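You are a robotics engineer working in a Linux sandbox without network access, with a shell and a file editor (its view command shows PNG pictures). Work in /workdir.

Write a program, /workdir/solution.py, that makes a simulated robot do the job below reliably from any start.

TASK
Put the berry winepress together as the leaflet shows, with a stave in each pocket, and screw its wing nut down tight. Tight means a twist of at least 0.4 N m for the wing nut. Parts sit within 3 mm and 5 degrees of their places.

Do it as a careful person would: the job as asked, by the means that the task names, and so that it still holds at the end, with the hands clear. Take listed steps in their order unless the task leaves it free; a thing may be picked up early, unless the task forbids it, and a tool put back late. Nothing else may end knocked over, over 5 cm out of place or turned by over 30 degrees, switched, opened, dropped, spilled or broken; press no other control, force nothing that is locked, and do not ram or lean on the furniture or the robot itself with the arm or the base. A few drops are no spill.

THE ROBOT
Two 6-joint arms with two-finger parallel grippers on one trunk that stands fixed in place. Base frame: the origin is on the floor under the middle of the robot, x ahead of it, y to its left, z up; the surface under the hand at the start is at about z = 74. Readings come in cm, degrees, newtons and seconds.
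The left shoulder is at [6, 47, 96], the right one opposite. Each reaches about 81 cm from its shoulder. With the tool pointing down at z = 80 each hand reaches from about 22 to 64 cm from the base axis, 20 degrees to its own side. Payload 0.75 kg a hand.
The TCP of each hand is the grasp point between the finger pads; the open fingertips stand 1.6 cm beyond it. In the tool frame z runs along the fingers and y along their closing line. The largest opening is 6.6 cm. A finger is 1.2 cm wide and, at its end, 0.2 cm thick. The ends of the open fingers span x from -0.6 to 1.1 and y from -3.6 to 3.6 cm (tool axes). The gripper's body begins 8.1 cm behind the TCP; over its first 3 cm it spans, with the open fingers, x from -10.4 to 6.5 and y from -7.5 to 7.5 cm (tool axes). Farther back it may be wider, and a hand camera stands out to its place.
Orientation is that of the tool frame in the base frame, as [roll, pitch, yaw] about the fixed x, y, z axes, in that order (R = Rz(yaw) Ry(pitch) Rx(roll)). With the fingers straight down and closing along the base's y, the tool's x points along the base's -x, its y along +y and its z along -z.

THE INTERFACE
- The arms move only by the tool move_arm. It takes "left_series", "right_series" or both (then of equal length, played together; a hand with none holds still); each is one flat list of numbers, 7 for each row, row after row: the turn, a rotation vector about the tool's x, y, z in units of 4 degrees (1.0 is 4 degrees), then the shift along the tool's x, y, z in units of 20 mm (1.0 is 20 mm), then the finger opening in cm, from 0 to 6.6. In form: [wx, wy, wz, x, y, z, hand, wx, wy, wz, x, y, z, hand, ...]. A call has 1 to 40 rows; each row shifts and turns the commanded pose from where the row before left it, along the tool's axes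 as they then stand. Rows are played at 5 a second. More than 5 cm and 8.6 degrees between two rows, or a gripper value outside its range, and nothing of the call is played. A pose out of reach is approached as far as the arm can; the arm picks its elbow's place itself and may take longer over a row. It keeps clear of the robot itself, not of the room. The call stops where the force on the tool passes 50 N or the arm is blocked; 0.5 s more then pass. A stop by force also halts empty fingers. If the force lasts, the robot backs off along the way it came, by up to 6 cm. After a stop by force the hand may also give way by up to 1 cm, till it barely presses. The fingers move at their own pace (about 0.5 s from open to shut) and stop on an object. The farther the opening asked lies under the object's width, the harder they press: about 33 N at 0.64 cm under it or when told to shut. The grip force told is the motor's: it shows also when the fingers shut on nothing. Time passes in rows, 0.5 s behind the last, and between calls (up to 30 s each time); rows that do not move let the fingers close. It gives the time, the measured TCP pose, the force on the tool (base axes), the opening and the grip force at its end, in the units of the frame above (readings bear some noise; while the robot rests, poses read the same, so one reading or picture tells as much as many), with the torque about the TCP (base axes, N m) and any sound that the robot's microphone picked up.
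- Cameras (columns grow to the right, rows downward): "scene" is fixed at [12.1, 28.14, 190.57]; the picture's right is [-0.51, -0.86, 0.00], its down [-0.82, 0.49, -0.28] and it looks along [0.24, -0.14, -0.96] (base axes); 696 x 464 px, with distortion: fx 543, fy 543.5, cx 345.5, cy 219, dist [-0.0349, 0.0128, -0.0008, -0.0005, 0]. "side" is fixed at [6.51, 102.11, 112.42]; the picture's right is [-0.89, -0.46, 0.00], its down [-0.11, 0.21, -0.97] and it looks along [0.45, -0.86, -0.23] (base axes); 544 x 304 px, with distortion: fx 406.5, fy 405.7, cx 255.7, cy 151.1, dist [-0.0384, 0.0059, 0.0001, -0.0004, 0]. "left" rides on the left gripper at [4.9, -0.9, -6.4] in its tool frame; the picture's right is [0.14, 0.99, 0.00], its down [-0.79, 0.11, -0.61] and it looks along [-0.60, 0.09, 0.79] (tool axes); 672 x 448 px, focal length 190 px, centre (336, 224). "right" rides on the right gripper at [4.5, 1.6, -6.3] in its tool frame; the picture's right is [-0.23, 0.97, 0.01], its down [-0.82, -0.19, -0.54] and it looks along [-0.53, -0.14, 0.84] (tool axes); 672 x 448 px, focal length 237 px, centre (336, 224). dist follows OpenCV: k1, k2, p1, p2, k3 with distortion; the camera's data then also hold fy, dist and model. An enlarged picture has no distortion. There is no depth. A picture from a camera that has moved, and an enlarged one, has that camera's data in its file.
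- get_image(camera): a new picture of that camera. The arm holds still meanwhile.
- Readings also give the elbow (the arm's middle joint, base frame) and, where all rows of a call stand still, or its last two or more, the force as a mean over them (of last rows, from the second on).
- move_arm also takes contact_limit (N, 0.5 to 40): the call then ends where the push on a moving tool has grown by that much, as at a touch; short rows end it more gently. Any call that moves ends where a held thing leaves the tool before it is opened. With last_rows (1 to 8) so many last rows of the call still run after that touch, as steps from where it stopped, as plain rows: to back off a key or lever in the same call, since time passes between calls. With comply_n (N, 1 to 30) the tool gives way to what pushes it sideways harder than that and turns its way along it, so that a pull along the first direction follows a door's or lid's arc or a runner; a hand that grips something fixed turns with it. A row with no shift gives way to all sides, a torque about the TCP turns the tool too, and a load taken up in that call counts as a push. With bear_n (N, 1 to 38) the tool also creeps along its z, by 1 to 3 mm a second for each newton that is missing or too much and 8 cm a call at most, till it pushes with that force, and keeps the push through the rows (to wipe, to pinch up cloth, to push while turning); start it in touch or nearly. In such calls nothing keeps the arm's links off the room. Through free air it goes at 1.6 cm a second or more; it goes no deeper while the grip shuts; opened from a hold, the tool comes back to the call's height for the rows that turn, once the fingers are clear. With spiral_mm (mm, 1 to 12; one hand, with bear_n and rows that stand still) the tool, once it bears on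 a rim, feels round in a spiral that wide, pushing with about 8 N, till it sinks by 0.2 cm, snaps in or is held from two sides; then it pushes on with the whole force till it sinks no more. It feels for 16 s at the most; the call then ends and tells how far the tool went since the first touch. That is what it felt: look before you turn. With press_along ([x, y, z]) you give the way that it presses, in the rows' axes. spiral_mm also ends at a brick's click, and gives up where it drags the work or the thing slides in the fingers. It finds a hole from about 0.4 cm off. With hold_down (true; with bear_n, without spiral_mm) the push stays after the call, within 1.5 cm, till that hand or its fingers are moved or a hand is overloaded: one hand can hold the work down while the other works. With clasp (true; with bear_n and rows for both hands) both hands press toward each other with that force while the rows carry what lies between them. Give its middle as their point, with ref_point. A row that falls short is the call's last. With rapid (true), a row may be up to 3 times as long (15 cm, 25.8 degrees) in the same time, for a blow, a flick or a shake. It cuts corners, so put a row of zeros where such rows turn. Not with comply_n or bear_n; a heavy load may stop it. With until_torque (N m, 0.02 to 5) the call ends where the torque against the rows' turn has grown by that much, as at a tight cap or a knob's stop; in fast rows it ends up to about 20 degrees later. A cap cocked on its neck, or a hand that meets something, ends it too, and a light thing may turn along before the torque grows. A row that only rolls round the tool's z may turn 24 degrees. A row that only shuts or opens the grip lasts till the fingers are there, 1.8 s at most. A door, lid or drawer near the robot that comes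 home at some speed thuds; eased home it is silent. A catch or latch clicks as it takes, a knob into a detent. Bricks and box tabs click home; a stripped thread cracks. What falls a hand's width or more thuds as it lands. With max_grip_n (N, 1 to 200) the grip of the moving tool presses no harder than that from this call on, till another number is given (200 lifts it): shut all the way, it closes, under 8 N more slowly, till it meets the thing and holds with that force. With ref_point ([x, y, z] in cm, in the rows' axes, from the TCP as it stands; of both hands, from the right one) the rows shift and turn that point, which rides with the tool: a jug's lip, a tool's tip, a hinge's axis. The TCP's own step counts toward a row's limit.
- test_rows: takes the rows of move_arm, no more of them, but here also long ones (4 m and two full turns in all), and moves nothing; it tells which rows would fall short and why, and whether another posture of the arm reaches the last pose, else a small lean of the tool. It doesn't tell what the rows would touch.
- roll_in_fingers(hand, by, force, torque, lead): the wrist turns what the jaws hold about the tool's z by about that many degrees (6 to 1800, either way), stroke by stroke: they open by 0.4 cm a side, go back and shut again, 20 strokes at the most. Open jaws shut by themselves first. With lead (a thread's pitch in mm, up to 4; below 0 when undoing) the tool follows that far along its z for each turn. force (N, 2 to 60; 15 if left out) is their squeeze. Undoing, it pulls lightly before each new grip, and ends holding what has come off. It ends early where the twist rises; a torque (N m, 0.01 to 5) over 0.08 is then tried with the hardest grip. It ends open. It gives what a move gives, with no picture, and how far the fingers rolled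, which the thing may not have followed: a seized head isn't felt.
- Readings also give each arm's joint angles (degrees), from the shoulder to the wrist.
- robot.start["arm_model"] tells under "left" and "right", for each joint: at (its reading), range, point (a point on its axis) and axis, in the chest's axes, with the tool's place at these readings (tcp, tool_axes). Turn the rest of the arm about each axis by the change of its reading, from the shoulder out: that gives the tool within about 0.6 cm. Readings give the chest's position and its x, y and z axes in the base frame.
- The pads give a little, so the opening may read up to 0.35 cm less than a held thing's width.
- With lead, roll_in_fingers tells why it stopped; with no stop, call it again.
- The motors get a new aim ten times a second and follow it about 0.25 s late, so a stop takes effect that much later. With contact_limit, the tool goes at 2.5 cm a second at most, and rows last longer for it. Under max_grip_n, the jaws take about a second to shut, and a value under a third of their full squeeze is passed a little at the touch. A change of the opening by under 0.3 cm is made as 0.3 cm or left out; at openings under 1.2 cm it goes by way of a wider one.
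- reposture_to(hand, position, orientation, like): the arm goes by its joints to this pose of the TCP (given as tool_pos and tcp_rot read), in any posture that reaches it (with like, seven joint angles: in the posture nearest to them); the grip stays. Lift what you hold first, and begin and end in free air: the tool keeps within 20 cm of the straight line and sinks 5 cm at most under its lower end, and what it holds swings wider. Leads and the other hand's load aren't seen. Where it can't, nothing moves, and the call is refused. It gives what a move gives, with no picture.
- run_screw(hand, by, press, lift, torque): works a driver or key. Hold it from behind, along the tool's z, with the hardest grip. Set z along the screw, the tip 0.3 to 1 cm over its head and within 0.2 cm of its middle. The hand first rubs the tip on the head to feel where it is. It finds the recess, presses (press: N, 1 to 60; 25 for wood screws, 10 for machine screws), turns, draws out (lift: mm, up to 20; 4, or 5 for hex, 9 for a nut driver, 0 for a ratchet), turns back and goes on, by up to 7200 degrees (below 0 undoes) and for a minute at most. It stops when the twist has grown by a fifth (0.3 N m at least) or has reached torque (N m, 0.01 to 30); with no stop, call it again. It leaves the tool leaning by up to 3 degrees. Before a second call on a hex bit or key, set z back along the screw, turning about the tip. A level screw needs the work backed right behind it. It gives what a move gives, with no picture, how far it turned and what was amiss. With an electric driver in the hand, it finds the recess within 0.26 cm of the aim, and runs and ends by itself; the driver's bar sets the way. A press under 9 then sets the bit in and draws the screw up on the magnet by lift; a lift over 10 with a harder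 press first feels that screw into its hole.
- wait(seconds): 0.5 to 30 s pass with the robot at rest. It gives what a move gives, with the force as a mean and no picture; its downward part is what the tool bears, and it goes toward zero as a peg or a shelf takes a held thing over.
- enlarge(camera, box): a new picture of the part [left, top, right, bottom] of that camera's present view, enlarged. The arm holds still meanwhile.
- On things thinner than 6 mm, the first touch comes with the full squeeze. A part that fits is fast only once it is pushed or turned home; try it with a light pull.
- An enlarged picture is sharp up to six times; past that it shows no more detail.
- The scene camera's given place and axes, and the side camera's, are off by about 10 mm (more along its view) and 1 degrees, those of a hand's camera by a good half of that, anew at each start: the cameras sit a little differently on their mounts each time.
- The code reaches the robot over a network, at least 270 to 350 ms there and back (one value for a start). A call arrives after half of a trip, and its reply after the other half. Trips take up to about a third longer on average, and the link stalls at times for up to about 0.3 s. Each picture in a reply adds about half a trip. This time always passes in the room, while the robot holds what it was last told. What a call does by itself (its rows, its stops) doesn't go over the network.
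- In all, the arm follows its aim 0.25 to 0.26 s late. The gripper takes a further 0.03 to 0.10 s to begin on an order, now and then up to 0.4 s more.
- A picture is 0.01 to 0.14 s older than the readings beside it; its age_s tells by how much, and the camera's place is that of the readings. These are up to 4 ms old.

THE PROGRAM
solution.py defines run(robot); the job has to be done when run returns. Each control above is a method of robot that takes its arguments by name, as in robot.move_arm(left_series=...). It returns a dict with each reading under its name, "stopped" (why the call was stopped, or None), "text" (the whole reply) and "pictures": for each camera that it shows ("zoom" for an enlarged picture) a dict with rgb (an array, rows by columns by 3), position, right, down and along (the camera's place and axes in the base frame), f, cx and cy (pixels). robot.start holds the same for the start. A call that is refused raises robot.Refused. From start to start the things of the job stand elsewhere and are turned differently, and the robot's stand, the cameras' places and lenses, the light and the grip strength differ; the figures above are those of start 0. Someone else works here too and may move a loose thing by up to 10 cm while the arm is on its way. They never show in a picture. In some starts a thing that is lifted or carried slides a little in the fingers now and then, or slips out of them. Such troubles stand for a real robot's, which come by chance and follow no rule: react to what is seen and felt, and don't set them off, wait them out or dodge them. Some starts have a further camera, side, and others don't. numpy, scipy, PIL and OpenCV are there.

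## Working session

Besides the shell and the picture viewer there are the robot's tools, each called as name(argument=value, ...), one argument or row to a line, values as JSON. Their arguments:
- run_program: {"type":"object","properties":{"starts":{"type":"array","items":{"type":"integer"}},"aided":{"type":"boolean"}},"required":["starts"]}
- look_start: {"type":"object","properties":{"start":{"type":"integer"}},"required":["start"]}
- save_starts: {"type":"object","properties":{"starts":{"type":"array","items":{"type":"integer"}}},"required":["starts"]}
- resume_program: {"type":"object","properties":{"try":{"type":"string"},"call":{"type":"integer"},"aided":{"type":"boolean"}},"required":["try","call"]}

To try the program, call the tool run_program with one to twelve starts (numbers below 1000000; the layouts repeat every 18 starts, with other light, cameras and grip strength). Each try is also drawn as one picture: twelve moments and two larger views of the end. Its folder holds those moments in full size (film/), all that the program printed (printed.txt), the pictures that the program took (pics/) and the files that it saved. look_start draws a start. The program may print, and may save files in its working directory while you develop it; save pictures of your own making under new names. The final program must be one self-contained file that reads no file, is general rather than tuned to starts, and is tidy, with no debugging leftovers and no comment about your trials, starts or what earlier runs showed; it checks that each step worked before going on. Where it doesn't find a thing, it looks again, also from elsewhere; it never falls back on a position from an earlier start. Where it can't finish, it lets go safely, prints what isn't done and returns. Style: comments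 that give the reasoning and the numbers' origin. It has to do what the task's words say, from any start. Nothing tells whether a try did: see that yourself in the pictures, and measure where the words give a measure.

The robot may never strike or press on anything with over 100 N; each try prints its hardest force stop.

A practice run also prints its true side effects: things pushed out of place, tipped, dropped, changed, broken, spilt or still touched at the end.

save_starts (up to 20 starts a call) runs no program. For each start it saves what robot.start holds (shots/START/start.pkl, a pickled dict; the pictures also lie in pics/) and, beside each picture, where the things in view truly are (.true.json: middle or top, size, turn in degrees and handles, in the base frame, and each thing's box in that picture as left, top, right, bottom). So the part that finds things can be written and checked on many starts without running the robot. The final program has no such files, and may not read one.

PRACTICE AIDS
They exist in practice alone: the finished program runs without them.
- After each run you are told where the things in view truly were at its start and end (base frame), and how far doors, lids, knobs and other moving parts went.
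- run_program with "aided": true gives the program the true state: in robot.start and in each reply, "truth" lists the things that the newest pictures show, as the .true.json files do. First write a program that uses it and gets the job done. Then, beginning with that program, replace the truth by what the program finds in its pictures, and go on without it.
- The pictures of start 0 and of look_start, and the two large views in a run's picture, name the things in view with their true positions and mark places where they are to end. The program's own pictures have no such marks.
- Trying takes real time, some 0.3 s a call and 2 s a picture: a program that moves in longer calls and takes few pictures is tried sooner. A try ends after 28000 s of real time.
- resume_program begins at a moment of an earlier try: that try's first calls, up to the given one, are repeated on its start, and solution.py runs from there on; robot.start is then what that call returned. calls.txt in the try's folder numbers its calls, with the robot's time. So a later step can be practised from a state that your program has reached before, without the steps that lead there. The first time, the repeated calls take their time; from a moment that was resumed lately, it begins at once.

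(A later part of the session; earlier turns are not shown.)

run_program(
  starts=[144,145,146,147,148,149,150,151,152,153,154,155],
  aided=false,
)

```text
start 144: the program ran to its end; ended at 1971 s after 961 calls; force stops 0; side effects: none; picture: runs/062_start144/film.png
truly, at the start (base frame, cm): stave middle [46.3, 46.4, 78.7], turned 70.0 degrees; stave middle [44.9, 42.7, 78.7], turned 70.0 degrees; stave middle [43.6, 39.0, 78.7], turned 70.0 degrees; stave middle [42.2, 35.3, 78.7], turned 70.0 degrees; stave middle [40.9, 31.6, 78.7], turned 70.0 degrees; stave middle [34.2, -1.2, 78.7], turned 95.0 degrees; stave middle [34.6, -5.2, 78.7], turned 95.0 degrees; stave middle [35.0, -9.1, 78.7], turned 95.0 degrees; stave middle [35.3, -13.0, 78.7], turned -85.0 degrees; stave middle [35.7, -17.0, 78.7], turned 95.0 degrees; drain disc middle [57.0, 51.8, 74.9], turned -55.0 degrees; pressing plate middle [50.0, -14.0, 75.8], turned 139.0 degrees; spacer block middle [43.1, -32.9, 75.3], turned -158.0 degrees; thrust collar middle [58.9, -18.6, 74.6], turned -49.0 degrees; hoop middle [35.9, 15.3, 75.8], turned -161.0 degrees; wing nut middle [56.7, -29.6, 75.7], turned 54.0 degrees
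truly, at the end (base frame, cm): stave middle [50.3, 7.5, 81.3], turned 111.0 degrees; stave middle [54.7, 14.2, 81.3], turned -178.0 degrees; stave middle [50.1, 10.6, 81.3], turned 74.0 degrees; stave middle [59.6, 10.9, 81.3], turned 110.0 degrees; stave middle [55.1, 4.4, 81.3], turned 3.0 degrees; stave middle [59.7, 7.9, 81.3], turned 74.0 degrees; stave middle [57.7, 13.3, 81.3], turned 146.0 degrees; stave middle [51.8, 13.1, 81.3], turned -142.0 degrees; stave middle [52.2, 5.1, 81.3], turned -33.0 degrees; stave middle [58.0, 5.4, 81.3], turned 38.0 degrees; drain disc middle [54.9, 9.3, 80.4], turned -53.0 degrees; pressing plate middle [55.0, 9.3, 83.1], turned -24.0 degrees; spacer block middle [54.9, 9.2, 86.1], turned -21.0 degrees; thrust collar middle [55.0, 9.2, 88.0], turned 77.0 degrees; hoop middle [54.9, 9.2, 85.8], turned -88.0 degrees; wing nut middle [54.9, 9.2, 90.3], turned -60.0 degrees
A step did not work: the wing nut was no longer in its place.
The press is together and its nut is tight.

start 145: the program ran to its end; ended at 1694 s after 820 calls; force stops 0; side effects: none; picture: runs/062_start145/film.png
truly, at the start (base frame, cm): stave middle [37.8, 27.4, 78.8], turned 85.0 degrees; stave middle [37.5, 23.6, 78.8], turned 85.0 degrees; stave middle [37.2, 19.7, 78.8], turned -97.0 degrees; stave middle [36.8, 15.9, 78.8], turned 85.0 degrees; stave middle [36.5, 12.1, 78.8], turned 85.0 degrees; stave middle [44.5, -25.7, 78.8], turned 62.0 degrees; stave middle [42.7, -29.1, 78.8], turned 62.0 degrees; stave middle [40.9, -32.5, 78.8], turned 62.0 degrees; stave middle [39.2, -35.9, 78.8], turned 62.0 degrees; stave middle [37.4, -39.3, 78.8], turned -115.0 degrees; drain disc middle [54.4, 26.0, 75.1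], turned 180.0 degrees; pressing plate middle [36.9, 3.3, 75.9], turned 47.0 degrees; spacer block middle [34.7, -52.1, 75.5], turned -76.0 degrees; thrust collar middle [54.0, -24.8, 74.8], turned -112.0 degrees; hoop middle [58.4, 7.2, 75.9], turned 90.0 degrees; wing nut middle [61.8, -48.5, 75.8], turned -71.0 degrees
truly, at the end (base frame, cm): stave middle [48.3, -10.1, 81.3], turned 101.0 degrees; stave middle [56.3, -5.9, 81.3], turned 136.0 degrees; stave middle [53.6, -4.5, 81.3], turned -7.0 degrees; stave middle [52.3, -14.0, 81.3], turned -8.0 degrees; stave middle [57.2, -11.4, 81.3], turned 64.0 degrees; stave middle [57.6, -8.4, 81.3], turned 100.0 degrees; stave middle [55.2, -13.5, 81.3], turned 28.0 degrees; stave middle [49.6, -12.7, 81.3], turned 136.0 degrees; stave middle [50.7, -5.0, 81.3], turned -152.0 degrees; stave middle [48.6, -7.2, 81.3], turned 64.0 degrees; drain disc middle [52.9, -9.2, 80.5], turned -143.0 degrees; pressing plate middle [53.0, -9.3, 83.0], turned 9.0 degrees; spacer block middle [52.9, -9.2, 86.0], turned 126.0 degrees; thrust collar middle [53.0, -9.2, 87.8], turned -164.0 degrees; hoop middle [53.0, -9.2, 85.7], turned 83.0 degrees; wing nut middle [52.9, -9.3, 90.0], turned 89.0 degrees
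The press is together and its nut is tight.

start 146: the program ran to its end; ended at 1722 s after 819 calls; force stops 0; side effects: none; picture: runs/062_start146/film.png
truly, at the start (base frame, cm): stave middle [45.8, 37.9, 78.2], turned -98.0 degrees; stave middle [45.1, 34.0, 78.2], turned 81.0 degrees; stave middle [44.5, 30.1, 78.2], turned 81.0 degrees; stave middle [43.9, 26.1, 78.2], turned 81.0 degrees; stave middle [43.3, 22.2, 78.2], turned 81.0 degrees; stave middle [42.7, -22.7, 78.2], turned 68.0 degrees; stave middle [41.2, -26.4, 78.2], turned 68.0 degrees; stave middle [39.7, -30.1, 78.2], turned 68.0 degrees; stave middle [38.2, -33.8, 78.2], turned -115.0 degrees; stave middle [36.7, -37.5, 78.2], turned 68.0 degrees; drain disc middle [64.4, 45.5, 74.3], turned 25.0 degrees; pressing plate middle [52.8, -23.8, 75.2], turned 138.0 degrees; spacer block middle [28.4, -32.5, 74.7], turned -117.0 degrees; thrust collar middle [59.4, -35.5, 74.0], turned -16.0 degrees; hoop middle [58.2, 15.0, 75.2], turned -157.0 degrees; wing nut middle [35.8, -6.6, 75.1], turned 80.0 degrees
truly, at the end (base frame, cm): stave middle [48.7, -4.3, 80.8], turned 97.0 degrees; stave middle [58.6, -3.1, 80.8], turned 97.0 degrees; stave middle [54.7, 1.2, 80.8], turned -11.0 degrees; stave middle [50.0, -7.1, 80.8], turned -47.0 degrees; stave middle [57.3, -0.3, 80.8], turned 133.0 degrees; stave middle [49.3, -1.2, 80.8], turned -119.0 degrees; stave middle [55.8, -8.1, 80.8], turned -156.0 degrees; stave middle [52.7, -8.6, 80.8], turned 169.0 degrees; stave middle [58.0, -6.1, 80.8], turned 61.0 degrees; stave middle [51.6, 0.9, 80.8], turned -155.0 degrees; drain disc middle [53.7, -3.6, 79.9], turned 29.0 degrees; pressing plate middle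 [53.6, -3.7, 82.6], turned -143.0 degrees; spacer block middle [53.6, -3.7, 85.7], turned 7.0 degrees; thrust collar middle [53.7, -3.6, 87.6], turned 78.0 degrees; hoop middle [53.6, -3.6, 85.3], turned -101.0 degrees; wing nut middle [53.6, -3.7, 89.9], turned 114.0 degrees
A step did not work: the pressing plate was no longer in its place.
The press is together and its nut is tight.

start 147: the program ran to its end; ended at 1945 s after 887 calls; force stops 0; side effects: none; picture: runs/062_start147/film.png
truly, at the start (base frame, cm): stave middle [28.9, 38.9, 79.4], turned 111.0 degrees; stave middle [30.3, 35.3, 79.4], turned 111.0 degrees; stave middle [31.8, 31.6, 79.4], turned 111.0 degrees; stave middle [33.2, 28.0, 79.4], turned 111.0 degrees; stave middle [34.6, 24.3, 79.4], turned 109.0 degrees; stave middle [36.5, -10.6, 79.4], turned 99.0 degrees; stave middle [37.3, -14.4, 79.4], turned 101.0 degrees; stave middle [38.1, -18.2, 79.4], turned 101.0 degrees; stave middle [38.9, -22.1, 79.4], turned 101.0 degrees; stave middle [39.6, -25.9, 79.4], turned 101.0 degrees; drain disc middle [46.7, 35.7, 75.5], turned -67.0 degrees; pressing plate middle [33.4, 9.7, 76.4], turned 73.0 degrees; spacer block middle [43.9, -39.8, 75.9], turned 158.0 degrees; thrust collar middle [44.0, -4.2, 75.2], turned 56.0 degrees; hoop middle [66.4, -38.5, 76.4], turned -127.0 degrees; wing nut middle [50.8, -5.6, 76.3], turned 68.0 degrees
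truly, at the end (base frame, cm): stave middle [48.2, 8.5, 81.9], turned -102.0 degrees; stave middle [50.5, 3.3, 81.9], turned -30.0 degrees; stave middle [48.5, 5.6, 81.9], turned -66.0 degrees; stave middle [55.4, 11.8, 81.9], turned -30.0 degrees; stave middle [57.7, 6.5, 81.9], turned -102.0 degrees; stave middle [52.5, 12.4, 81.9], turned -173.0 degrees; stave middle [57.4, 9.6, 81.9], turned 114.0 degrees; stave middle [49.7, 11.2, 81.9], turned -138.0 degrees; stave middle [53.5, 2.7, 81.9], turned 7.0 degrees; stave middle [56.2, 4.0, 81.9], turned 42.0 degrees; drain disc middle [53.0, 7.5, 81.0], turned 163.0 degrees; pressing plate middle [52.9, 7.6, 83.7], turned 139.0 degrees; spacer block middle [52.9, 7.5, 86.7], turned -59.0 degrees; thrust collar middle [52.9, 7.5, 88.5], turned 59.0 degrees; hoop middle [52.9, 7.6, 86.3], turned -83.0 degrees; wing nut middle [53.0, 7.6, 90.8], turned -17.0 degrees
A step did not work: the wing nut was no longer in its place.
The press is together and its nut is tight.

start 148: the program ran to its end; ended at 1672 s after 822 calls; force stops 0; side effects: none; picture: runs/062_start148/film.png
truly, at the start (base frame, cm): stave middle [30.1, 42.7, 78.1], turned 103.0 degrees; stave middle [31.0, 38.9, 78.1], turned 103.0 degrees; stave middle [31.9, 35.0, 78.1], turned 103.0 degrees; stave middle [32.9, 31.1, 78.1], turned 103.0 degrees; stave middle [33.8, 27.3, 78.1], turned 103.0 degrees; stave middle [36.9, -13.7, 78.1], turned 91.0 degrees; stave middle [36.9, -17.6, 78.1], turned 90.0 degrees; stave middle [36.9, -21.6, 78.1], turned 90.0 degrees; stave middle [36.9, -25.6, 78.1], turned 90.0 degrees; stave middle [36.9, -29.5, 78.1], turned 90.0 degrees; drain disc middle [31.9, 9.2,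 74.3], turned -63.0 degrees; pressing plate middle [64.3, -16.2, 75.2], turned -30.0 degrees; spacer block middle [65.5, -40.2, 74.7], turned 15.0 degrees; thrust collar middle [46.1, -19.0, 74.0], turned 34.0 degrees; hoop middle [50.4, 32.4, 75.2], turned -151.0 degrees; wing nut middle [60.8, -30.1, 75.1], turned 105.0 degrees
truly, at the end (base frame, cm): stave middle [49.6, 10.7, 80.7], turned 12.0 degrees; stave middle [54.9, 8.3, 80.7], turned -60.0 degrees; stave middle [48.6, 1.4, 80.7], turned -24.0 degrees; stave middle [46.4, 3.4, 80.7], turned -60.0 degrees; stave middle [52.6, 10.4, 80.7], turned -24.0 degrees; stave middle [55.6, 5.4, 80.7], turned 84.0 degrees; stave middle [54.3, 2.5, 80.7], turned -132.0 degrees; stave middle [47.0, 9.2, 80.7], turned -132.0 degrees; stave middle [51.7, 1.0, 80.7], turned -168.0 degrees; stave middle [45.7, 6.4, 80.7], turned -96.0 degrees; drain disc middle [50.7, 5.9, 79.8], turned 9.0 degrees; pressing plate middle [50.6, 5.8, 82.5], turned -68.0 degrees; spacer block middle [50.6, 5.8, 85.6], turned 7.0 degrees; thrust collar middle [50.6, 5.8, 87.5], turned -33.0 degrees; hoop middle [50.5, 5.8, 85.2], turned -77.0 degrees; wing nut middle [50.6, 5.9, 89.8], turned 156.0 degrees
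The press is together and its nut is tight.

start 149: the program ran to its end; ended at 1853 s after 820 calls; force stops 0; side effects: none; picture: runs/062_start149/film.png
truly, at the start (base frame, cm): stave middle [42.0, 32.0, 79.4], turned 58.0 degrees; stave middle [39.9, 28.5, 79.4], turned 58.0 degrees; stave middle [37.7, 25.0, 79.4], turned 58.0 degrees; stave middle [35.5, 21.5, 79.4], turned 58.0 degrees; stave middle [33.4, 18.0, 79.4], turned 59.0 degrees; stave middle [44.6, -13.3, 79.4], turned 71.0 degrees; stave middle [43.1, -17.1, 79.4], turned 70.0 degrees; stave middle [41.7, -21.0, 79.4], turned 73.0 degrees; stave middle [40.3, -24.8, 79.4], turned 70.0 degrees; stave middle [38.8, -28.7, 79.4], turned -112.0 degrees; drain disc middle [43.6, 46.8, 75.4], turned -24.0 degrees; pressing plate middle [54.0, -42.3, 76.3], turned 171.0 degrees; spacer block middle [43.0, -44.0, 75.8], turned -61.0 degrees; thrust collar middle [62.3, -40.8, 75.1], turned 28.0 degrees; hoop middle [31.5, 0.8, 76.3], turned -76.0 degrees; wing nut middle [65.6, -10.6, 76.2], turned -43.0 degrees
truly, at the end (base frame, cm): stave middle [43.4, -1.1, 82.1], turned 103.0 degrees; stave middle [53.3, 1.2, 82.1], turned 103.0 degrees; stave middle [48.8, 5.2, 82.1], turned -4.0 degrees; stave middle [51.7, 4.0, 82.1], turned -41.0 degrees; stave middle [45.0, -3.8, 82.1], turned -40.0 degrees; stave middle [43.7, 2.1, 82.1], turned 67.0 degrees; stave middle [47.9, -5.0, 82.1], turned -6.0 degrees; stave middle [51.0, -4.3, 82.1], turned 30.0 degrees; stave middle [53.1, -1.9, 82.1], turned -113.0 degrees; stave middle [45.7, 4.5, 82.1], turned 31.0 degrees; drain disc middle [48.3, 0.2, 81.1], turned 31.0 degrees; pressing plate middle [48.5, 0.1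, 83.9], turned -44.0 degrees; spacer block middle [48.4, 0.1, 87.1], turned 95.0 degrees; thrust collar middle [48.5, 0.1, 89.0], turned 113.0 degrees; hoop middle [48.4, 0.1, 86.7], turned -95.0 degrees; wing nut middle [48.4, 0.1, 91.4], turned -146.0 degrees
The press is together and its nut is tight.

start 150: the program ran to its end; ended at 1633 s after 780 calls; force stops 0; side effects: none; picture: runs/062_start150/film.png
truly, at the start (base frame, cm): stave middle [25.8, 46.9, 77.8], turned 105.0 degrees; stave middle [26.8, 43.1, 77.8], turned -74.0 degrees; stave middle [27.8, 39.3, 77.8], turned 105.0 degrees; stave middle [28.8, 35.5, 77.8], turned 103.0 degrees; stave middle [29.8, 31.7, 77.8], turned 101.0 degrees; stave middle [37.8, -0.8, 77.8], turned 45.0 degrees; stave middle [35.0, -3.6, 77.8], turned 45.0 degrees; stave middle [32.2, -6.4, 77.8], turned 45.0 degrees; stave middle [29.5, -9.2, 77.8], turned 45.0 degrees; stave middle [26.7, -12.0, 77.8], turned 42.0 degrees; drain disc middle [40.9, 57.4, 74.0], turned -84.0 degrees; pressing plate middle [57.6, -7.3, 74.9], turned 170.0 degrees; spacer block middle [29.1, -29.1, 74.4], turned -80.0 degrees; thrust collar middle [41.4, 4.3, 73.7], turned 166.0 degrees; hoop middle [46.8, 26.4, 74.9], turned 142.0 degrees; wing nut middle [56.8, 7.5, 74.8], turned -8.0 degrees
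truly, at the end (base frame, cm): stave middle [45.8, 10.8, 80.4], turned 35.0 degrees; stave middle [47.5, 13.3, 80.4], turned 70.0 degrees; stave middle [40.3, 19.0, 80.4], turned 34.0 degrees; stave middle [38.4, 16.6, 80.4], turned 71.0 degrees; stave middle [43.1, 19.8, 80.4], turned -1.0 degrees; stave middle [46.0, 18.8, 80.4], turned 142.0 degrees; stave middle [42.9, 10.0, 80.4], turned 178.0 degrees; stave middle [47.6, 16.3, 80.4], turned 107.0 degrees; stave middle [38.3, 13.5, 80.4], turned 106.0 degrees; stave middle [40.0, 11.0, 80.4], turned -38.0 degrees; drain disc middle [42.9, 15.0, 79.5], turned 170.0 degrees; pressing plate middle [43.0, 15.0, 82.2], turned 173.0 degrees; spacer block middle [43.0, 15.0, 85.2], turned -170.0 degrees; thrust collar middle [43.0, 14.9, 87.1], turned 150.0 degrees; hoop middle [42.9, 14.9, 84.9], turned -91.0 degrees; wing nut middle [43.0, 14.9, 89.4], turned -48.0 degrees
The press is together and its nut is tight.

start 151: the program ran to its end; ended at 1682 s after 807 calls; force stops 0; side effects: none; picture: runs/062_start151/film.png
truly, at the start (base frame, cm): stave middle [46.4, 26.4, 78.5], turned -74.0 degrees; stave middle [47.4, 22.5, 78.5], turned 106.0 degrees; stave middle [48.5, 18.7, 78.5], turned 106.0 degrees; stave middle [49.6, 14.8, 78.5], turned 106.0 degrees; stave middle [50.7, 11.0, 78.5], turned 106.0 degrees; stave middle [47.9, -28.1, 78.5], turned 65.0 degrees; stave middle [46.2, -31.8, 78.5], turned 65.0 degrees; stave middle [44.5, -35.4, 78.5], turned -112.0 degrees; stave middle [42.8, -39.0, 78.5], turned 65.0 degrees; stave middle [41.2, -42.6, 78.5], turned 65.0 degrees; drain disc middle [49.6, 39.0, 74.6], turned 133.0 degrees; pressing plate middle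 [63.8, -25.8, 75.5], turned 5.0 degrees; spacer block middle [31.2, -34.8, 75.0], turned 67.0 degrees; thrust collar middle [71.0, -37.7, 74.3], turned -106.0 degrees; hoop middle [39.4, 1.1, 75.5], turned -49.0 degrees; wing nut middle [46.8, -19.4, 75.4], turned -120.0 degrees
truly, at the end (base frame, cm): stave middle [57.1, 1.6, 81.1], turned -8.0 degrees; stave middle [51.4, -4.2, 81.1], turned 99.0 degrees; stave middle [52.8, -6.9, 81.1], turned 135.0 degrees; stave middle [54.1, 1.1, 81.1], turned 27.0 degrees; stave middle [59.8, 0.2, 81.1], turned 135.0 degrees; stave middle [61.3, -2.5, 81.1], turned 99.0 degrees; stave middle [55.6, -8.2, 81.1], turned -8.0 degrees; stave middle [58.6, -7.8, 81.1], turned 28.0 degrees; stave middle [60.8, -5.7, 81.1], turned 63.0 degrees; stave middle [51.9, -1.1, 81.1], turned -117.0 degrees; drain disc middle [56.3, -3.4, 80.2], turned -145.0 degrees; pressing plate middle [56.2, -3.3, 82.9], turned -3.0 degrees; spacer block middle [56.4, -3.3, 86.0], turned 179.0 degrees; thrust collar middle [56.4, -3.3, 87.9], turned -129.0 degrees; hoop middle [56.2, -3.3, 85.6], turned -98.0 degrees; wing nut middle [56.3, -3.4, 90.2], turned 80.0 degrees
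A step did not work: the hoop was no longer in its place.
The press is together and its nut is tight.

start 152: the program ran to its end; ended at 1997 s after 917 calls; force stops 0; side effects: none; picture: runs/062_start152/film.png
truly, at the start (base frame, cm): stave middle [38.8, 39.3, 78.7], turned 80.0 degrees; stave middle [38.1, 35.3, 78.7], turned -97.0 degrees; stave middle [37.5, 31.3, 78.7], turned 80.0 degrees; stave middle [36.8, 27.3, 78.7], turned 80.0 degrees; stave middle [36.1, 23.3, 78.7], turned 80.0 degrees; stave middle [34.1, -1.4, 78.7], turned -128.0 degrees; stave middle [31.4, -4.4, 78.7], turned 49.0 degrees; stave middle [28.7, -7.5, 78.7], turned 49.0 degrees; stave middle [26.0, -10.5, 78.7], turned 49.0 degrees; stave middle [23.3, -13.6, 78.7], turned -128.0 degrees; drain disc middle [52.5, 41.5, 74.7], turned 3.0 degrees; pressing plate middle [35.0, 13.1, 75.6], turned 89.0 degrees; spacer block middle [69.1, -22.9, 75.1], turned 39.0 degrees; thrust collar middle [25.5, -37.2, 74.4], turned 147.0 degrees; hoop middle [56.3, 24.1, 75.6], turned 154.0 degrees; wing nut middle [39.9, -49.1, 75.5], turned 135.0 degrees
truly, at the end (base frame, cm): stave middle [51.8, 0.4, 81.3], turned 94.0 degrees; stave middle [50.6, 3.3, 81.3], turned 131.0 degrees; stave middle [44.8, 4.7, 81.3], turned 22.0 degrees; stave middle [41.7, -0.4, 81.3], turned -86.0 degrees; stave middle [47.9, 5.0, 81.3], turned -14.0 degrees; stave middle [51.1, -2.7, 81.3], turned -122.0 degrees; stave middle [48.7, -4.6, 81.3], turned 22.0 degrees; stave middle [42.5, 2.6, 81.3], turned 58.0 degrees; stave middle [45.5, -4.9, 81.3], turned 166.0 degrees; stave middle [42.9, -3.3, 81.3], turned 130.0 degrees; drain disc middle [46.7, 0.0, 80.4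], turned 20.0 degrees; pressing plate middle [46.8, 0.0, 83.1], turned 16.0 degrees; spacer block middle [46.8, -0.1, 86.3], turned 116.0 degrees; thrust collar middle [46.8, -0.1, 88.2], turned 53.0 degrees; hoop middle [46.8, -0.1, 85.9], turned 76.0 degrees; wing nut middle [46.7, 0.0, 90.6], turned 28.0 degrees
A step did not work: the right arm does not reach.
A step did not work: the thrust collar is not seen where it should be.
The press is together and its nut is tight.

start 153: the program ran to its end; ended at 1678 s after 843 calls; force stops 0; side effects: none; picture: runs/062_start153/film.png
truly, at the start (base frame, cm): stave middle [34.6, 15.6, 78.9], turned 69.0 degrees; stave middle [33.3, 12.2, 78.9], turned 69.0 degrees; stave middle [32.0, 8.7, 78.9], turned 69.0 degrees; stave middle [30.7, 5.2, 78.9], turned 69.0 degrees; stave middle [29.3, 1.7, 78.9], turned 69.0 degrees; stave middle [24.3, -22.0, 78.9], turned 98.0 degrees; stave middle [24.8, -25.7, 78.9], turned 98.0 degrees; stave middle [25.3, -29.4, 78.9], turned 98.0 degrees; stave middle [25.9, -33.1, 78.9], turned 98.0 degrees; stave middle [26.4, -36.8, 78.9], turned 99.0 degrees; drain disc middle [56.2, -22.6, 75.2], turned 88.0 degrees; pressing plate middle [33.3, -10.1, 76.1], turned -1.0 degrees; spacer block middle [59.6, 28.7, 75.6], turned 128.0 degrees; thrust collar middle [40.4, -27.2, 74.9], turned -133.0 degrees; hoop middle [48.0, 8.0, 76.1], turned 13.0 degrees; wing nut middle [64.8, -51.9, 76.0], turned -14.0 degrees
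truly, at the end (base frame, cm): stave middle [49.1, -6.6, 81.3], turned 141.0 degrees; stave middle [46.4, -5.6, 81.3], turned -3.0 degrees; stave middle [41.8, -8.5, 81.3], turned 70.0 degrees; stave middle [45.9, -14.9, 81.3], turned -3.0 degrees; stave middle [50.5, -11.9, 81.3], turned 69.0 degrees; stave middle [43.6, -6.3, 81.3], turned -147.0 degrees; stave middle [48.7, -14.1, 81.3], turned -147.0 degrees; stave middle [43.2, -13.8, 81.3], turned 141.0 degrees; stave middle [41.7, -11.4, 81.3], turned -75.0 degrees; stave middle [50.5, -9.0, 81.3], turned -75.0 degrees; drain disc middle [46.1, -10.3, 80.4], turned 115.0 degrees; pressing plate middle [46.0, -10.2, 83.0], turned 116.0 degrees; spacer block middle [46.2, -10.2, 85.9], turned 155.0 degrees; thrust collar middle [46.2, -10.3, 87.6], turned -31.0 degrees; hoop middle [46.1, -10.2, 85.5], turned -93.0 degrees; wing nut middle [46.1, -10.2, 89.8], turned -7.0 degrees
The press is together and its nut is tight.

start 154: the program ran to its end; ended at 2009 s after 918 calls; force stops 0; side effects: none; picture: runs/062_start154/film.png
truly, at the start (base frame, cm): stave middle [37.7, 29.5, 79.5], turned 84.0 degrees; stave middle [37.3, 25.7, 79.5], turned 84.0 degrees; stave middle [37.0, 21.9, 79.5], turned 84.0 degrees; stave middle [36.6, 18.1, 79.5], turned 84.0 degrees; stave middle [36.2, 14.3, 79.5], turned 84.0 degrees; stave middle [37.0, -11.9, 79.5], turned 77.0 degrees; stave middle [36.1, -15.6, 79.5], turned 77.0 degrees; stave middle [35.3, -19.3, 79.5], turned 77.0 degrees; stave middle [34.4, -23.0, 79.5], turned 77.0 degrees; stave middle [33.6, -26.7, 79.5], turned 77.0 degrees; drain disc middle [66.0, -15.6, 75.8], turned -133.0 degrees; pressing plate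 middle [38.3, -1.5, 76.7], turned -6.0 degrees; spacer block middle [57.7, 33.5, 76.2], turned 100.0 degrees; thrust collar middle [59.6, -32.5, 75.5], turned 14.0 degrees; hoop middle [54.4, 15.1, 76.7], turned 150.0 degrees; wing nut middle [39.2, -42.5, 76.6], turned -179.0 degrees
truly, at the end (base frame, cm): stave middle [50.7, -2.8, 82.0], turned -80.0 degrees; stave middle [58.7, 1.4, 82.0], turned -44.0 degrees; stave middle [56.1, 2.6, 82.0], turned -6.0 degrees; stave middle [52.1, -5.5, 82.0], turned 136.0 degrees; stave middle [59.7, -4.1, 82.0], turned 64.0 degrees; stave middle [60.0, -1.2, 82.0], turned 100.0 degrees; stave middle [54.8, -6.8, 82.0], turned -8.0 degrees; stave middle [57.6, -6.2, 82.0], turned -153.0 degrees; stave middle [51.2, 0.0, 82.0], turned -116.0 degrees; stave middle [53.2, 2.2, 82.0], turned -152.0 degrees; drain disc middle [55.4, -2.0, 81.2], turned -66.0 degrees; pressing plate middle [55.3, -2.1, 83.7], turned -76.0 degrees; spacer block middle [55.4, -2.1, 86.7], turned 137.0 degrees; thrust collar middle [55.4, -2.1, 88.5], turned -41.0 degrees; hoop middle [55.5, -2.1, 86.3], turned 83.0 degrees; wing nut middle [55.4, -2.0, 90.6], turned -66.0 degrees
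The press is together and its nut is tight.

start 155: the program ran to its end; ended at 1858 s after 884 calls; force stops 0; side effects: none; picture: runs/062_start155/film.png
truly, at the start (base frame, cm): stave middle [45.7, 29.0, 77.9], turned 85.0 degrees; stave middle [45.2, 25.2, 77.9], turned 83.0 degrees; stave middle [44.8, 21.4, 77.9], turned 83.0 degrees; stave middle [44.3, 17.5, 77.9], turned 83.0 degrees; stave middle [43.9, 13.7, 77.9], turned 83.0 degrees; stave middle [47.2, -13.8, 77.9], turned 105.0 degrees; stave middle [48.2, -17.5, 77.9], turned 105.0 degrees; stave middle [49.2, -21.2, 77.9], turned 105.0 degrees; stave middle [50.1, -25.0, 77.9], turned 105.0 degrees; stave middle [51.1, -28.7, 77.9], turned 105.0 degrees; drain disc middle [63.3, -23.1, 74.2], turned 29.0 degrees; pressing plate middle [41.2, 4.1, 75.0], turned -127.0 degrees; spacer block middle [56.4, 45.7, 74.6], turned 59.0 degrees; thrust collar middle [49.7, -43.1, 73.9], turned 162.0 degrees; hoop middle [65.7, 14.7, 75.0], turned -167.0 degrees; wing nut middle [42.4, -39.3, 74.9], turned -116.0 degrees
truly, at the end (base frame, cm): stave middle [61.5, 7.6, 80.4], turned 138.0 degrees; stave middle [54.9, 0.5, 80.4], turned 138.0 degrees; stave middle [53.5, 3.0, 80.4], turned 102.0 degrees; stave middle [58.7, 8.8, 80.4], turned 174.0 degrees; stave middle [55.8, 8.2, 80.4], turned 30.0 degrees; stave middle [62.9, 5.0, 80.4], turned 102.0 degrees; stave middle [57.6, -0.7, 80.4], turned -6.0 degrees; stave middle [62.6, 2.1, 80.4], turned 66.0 degrees; stave middle [60.6, -0.1, 80.4], turned 30.0 degrees; stave middle [53.8, 6.0, 80.4], turned 66.0 degrees; drain disc middle [58.2, 4.1, 79.6], turned -8.0 degrees; pressing plate middle [58.1, 4.0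, 82.2], turned -163.0 degrees; spacer block middle [58.1, 4.0, 85.1], turned -81.0 degrees; thrust collar middle [58.2, 4.1, 87.0], turned 111.0 degrees; hoop middle [58.2, 4.0, 84.8], turned -96.0 degrees; wing nut middle [58.2, 4.0, 89.2], turned -116.0 degrees
A step did not work: the spacer block was no longer in its place.
The press is together and its nut is tight.
```

```bash
cd /workdir && ls runs/062_start144; for s in 144 152 154; do echo == $s; cat runs/062_start$s/printed.txt | head; tail -12 runs/062_start$s/calls.txt | cut -c1-260; done
```

```text
calls.txt
film
film.png
pics
printed.txt
solution.py
== 144
A step did not work: the wing nut was no longer in its place.
The press is together and its nut is tight.
950 1943.0 s enlarge
951 1943.5 s enlarge
952 1945.3 s move_arm
953 1947.1 s move_arm
954 1947.4 s enlarge
955 1948.0 s enlarge
956 1949.6 s move_arm
957 1951.1 s move_arm
958 1952.6 s move_arm
959 1961.5 s move_arm
960 1963.6 s move_arm
961 1970.4 s move_arm
== 152
A step did not work: the right arm does not reach.
A step did not work: the thrust collar is not seen where it should be.
The press is together and its nut is tight.
906 1966.5 s enlarge
907 1967.1 s enlarge
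908 1968.9 s move_arm
909 1971.9 s move_arm
910 1972.2 s enlarge
911 1972.8 s enlarge
912 1974.7 s move_arm
913 1976.2 s move_arm
914 1977.7 s move_arm
915 1986.6 s move_arm
916 1989.8 s move_arm
917 1996.5 s move_arm
== 154
The press is together and its nut is tight.
907 1976.2 s move_arm
908 1978.3 s move_arm
909 1981.5 s move_arm
910 1983.3 s move_arm
911 1985.2 s move_arm
912 1985.5 s enlarge
913 1986.0 s enlarge
914 1988.0 s move_arm
915 1989.5 s move_arm
916 1996.4 s move_arm
917 2005.3 s move_arm
918 2008.4 s move_arm
```

View /workdir/runs/062_start152/film.png

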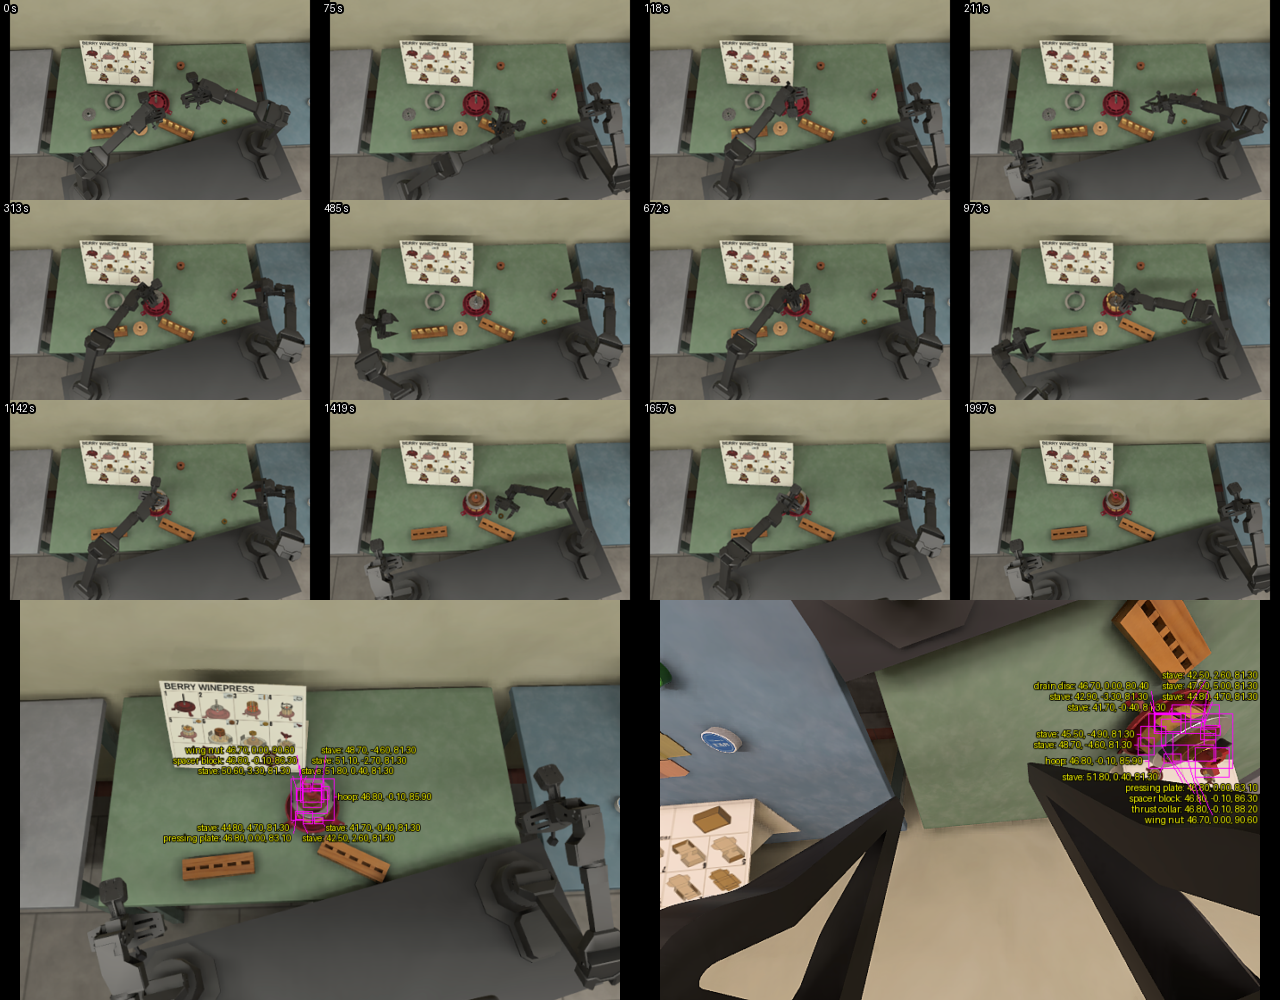

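```bash
cd /workdir; cp solution.py dev/final_062.py; grep -n "does not reach\|is not seen where\|no longer in its place\|slipped\|dropped\|left the" solution.py | head -30; ls runs/062_start152/pics | wc -l; ls runs/062_start152/film; cat sm.sh; cat seg.sh
```

```text
12:4. What has been moved or has dropped is searched anew, and what has stuck is
898:                raise Trouble(f"the {self.load.name} slipped out of the fingers")
914:            raise Trouble(f"the {self.name} arm does not reach")
1476:        raise Trouble(f"the {thing.name} is not seen where it should be")
1506:            raise Trouble(f"the {thing.name} was no longer in its place")
582
00_0s.png
01_75s.png
02_118s.png
03_211s.png
04_313s.png
05_485s.png
06_672s.png
07_973s.png
08_1142s.png
09_1419s.png
10_1657s.png
11_1997s.png
#!/bin/bash
for d in runs/$1*; do echo "== $d"; grep -E "TROUBLE|!!|PRESS|END|Error|crowding ([2-9]|[1-9][0-9])|PLAN.*\] *$" $d/trace.txt | grep -v '!!.*held thing' | cut -c1-130 | head -12; echo $(grep -B1 "  twist" $d/trace.txt | cut -d']' -f2) n=$(grep -c torque $d/trace.txt) $(grep -A40 "  twist" $d/trace.txt | grep -B1 "nut height" | grep -v fit| cut -d']' -f2) $(grep torque $d/trace.txt | tail -1); done
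#!/bin/bash
# trace lines of RUN between calls A and B
awk -F'[][]' -v a=$2 -v b=$3 '$2>=a && $2<=b' runs/$1/trace.txt | grep -v "anchor base" | cut -c1-${4:-150}
```

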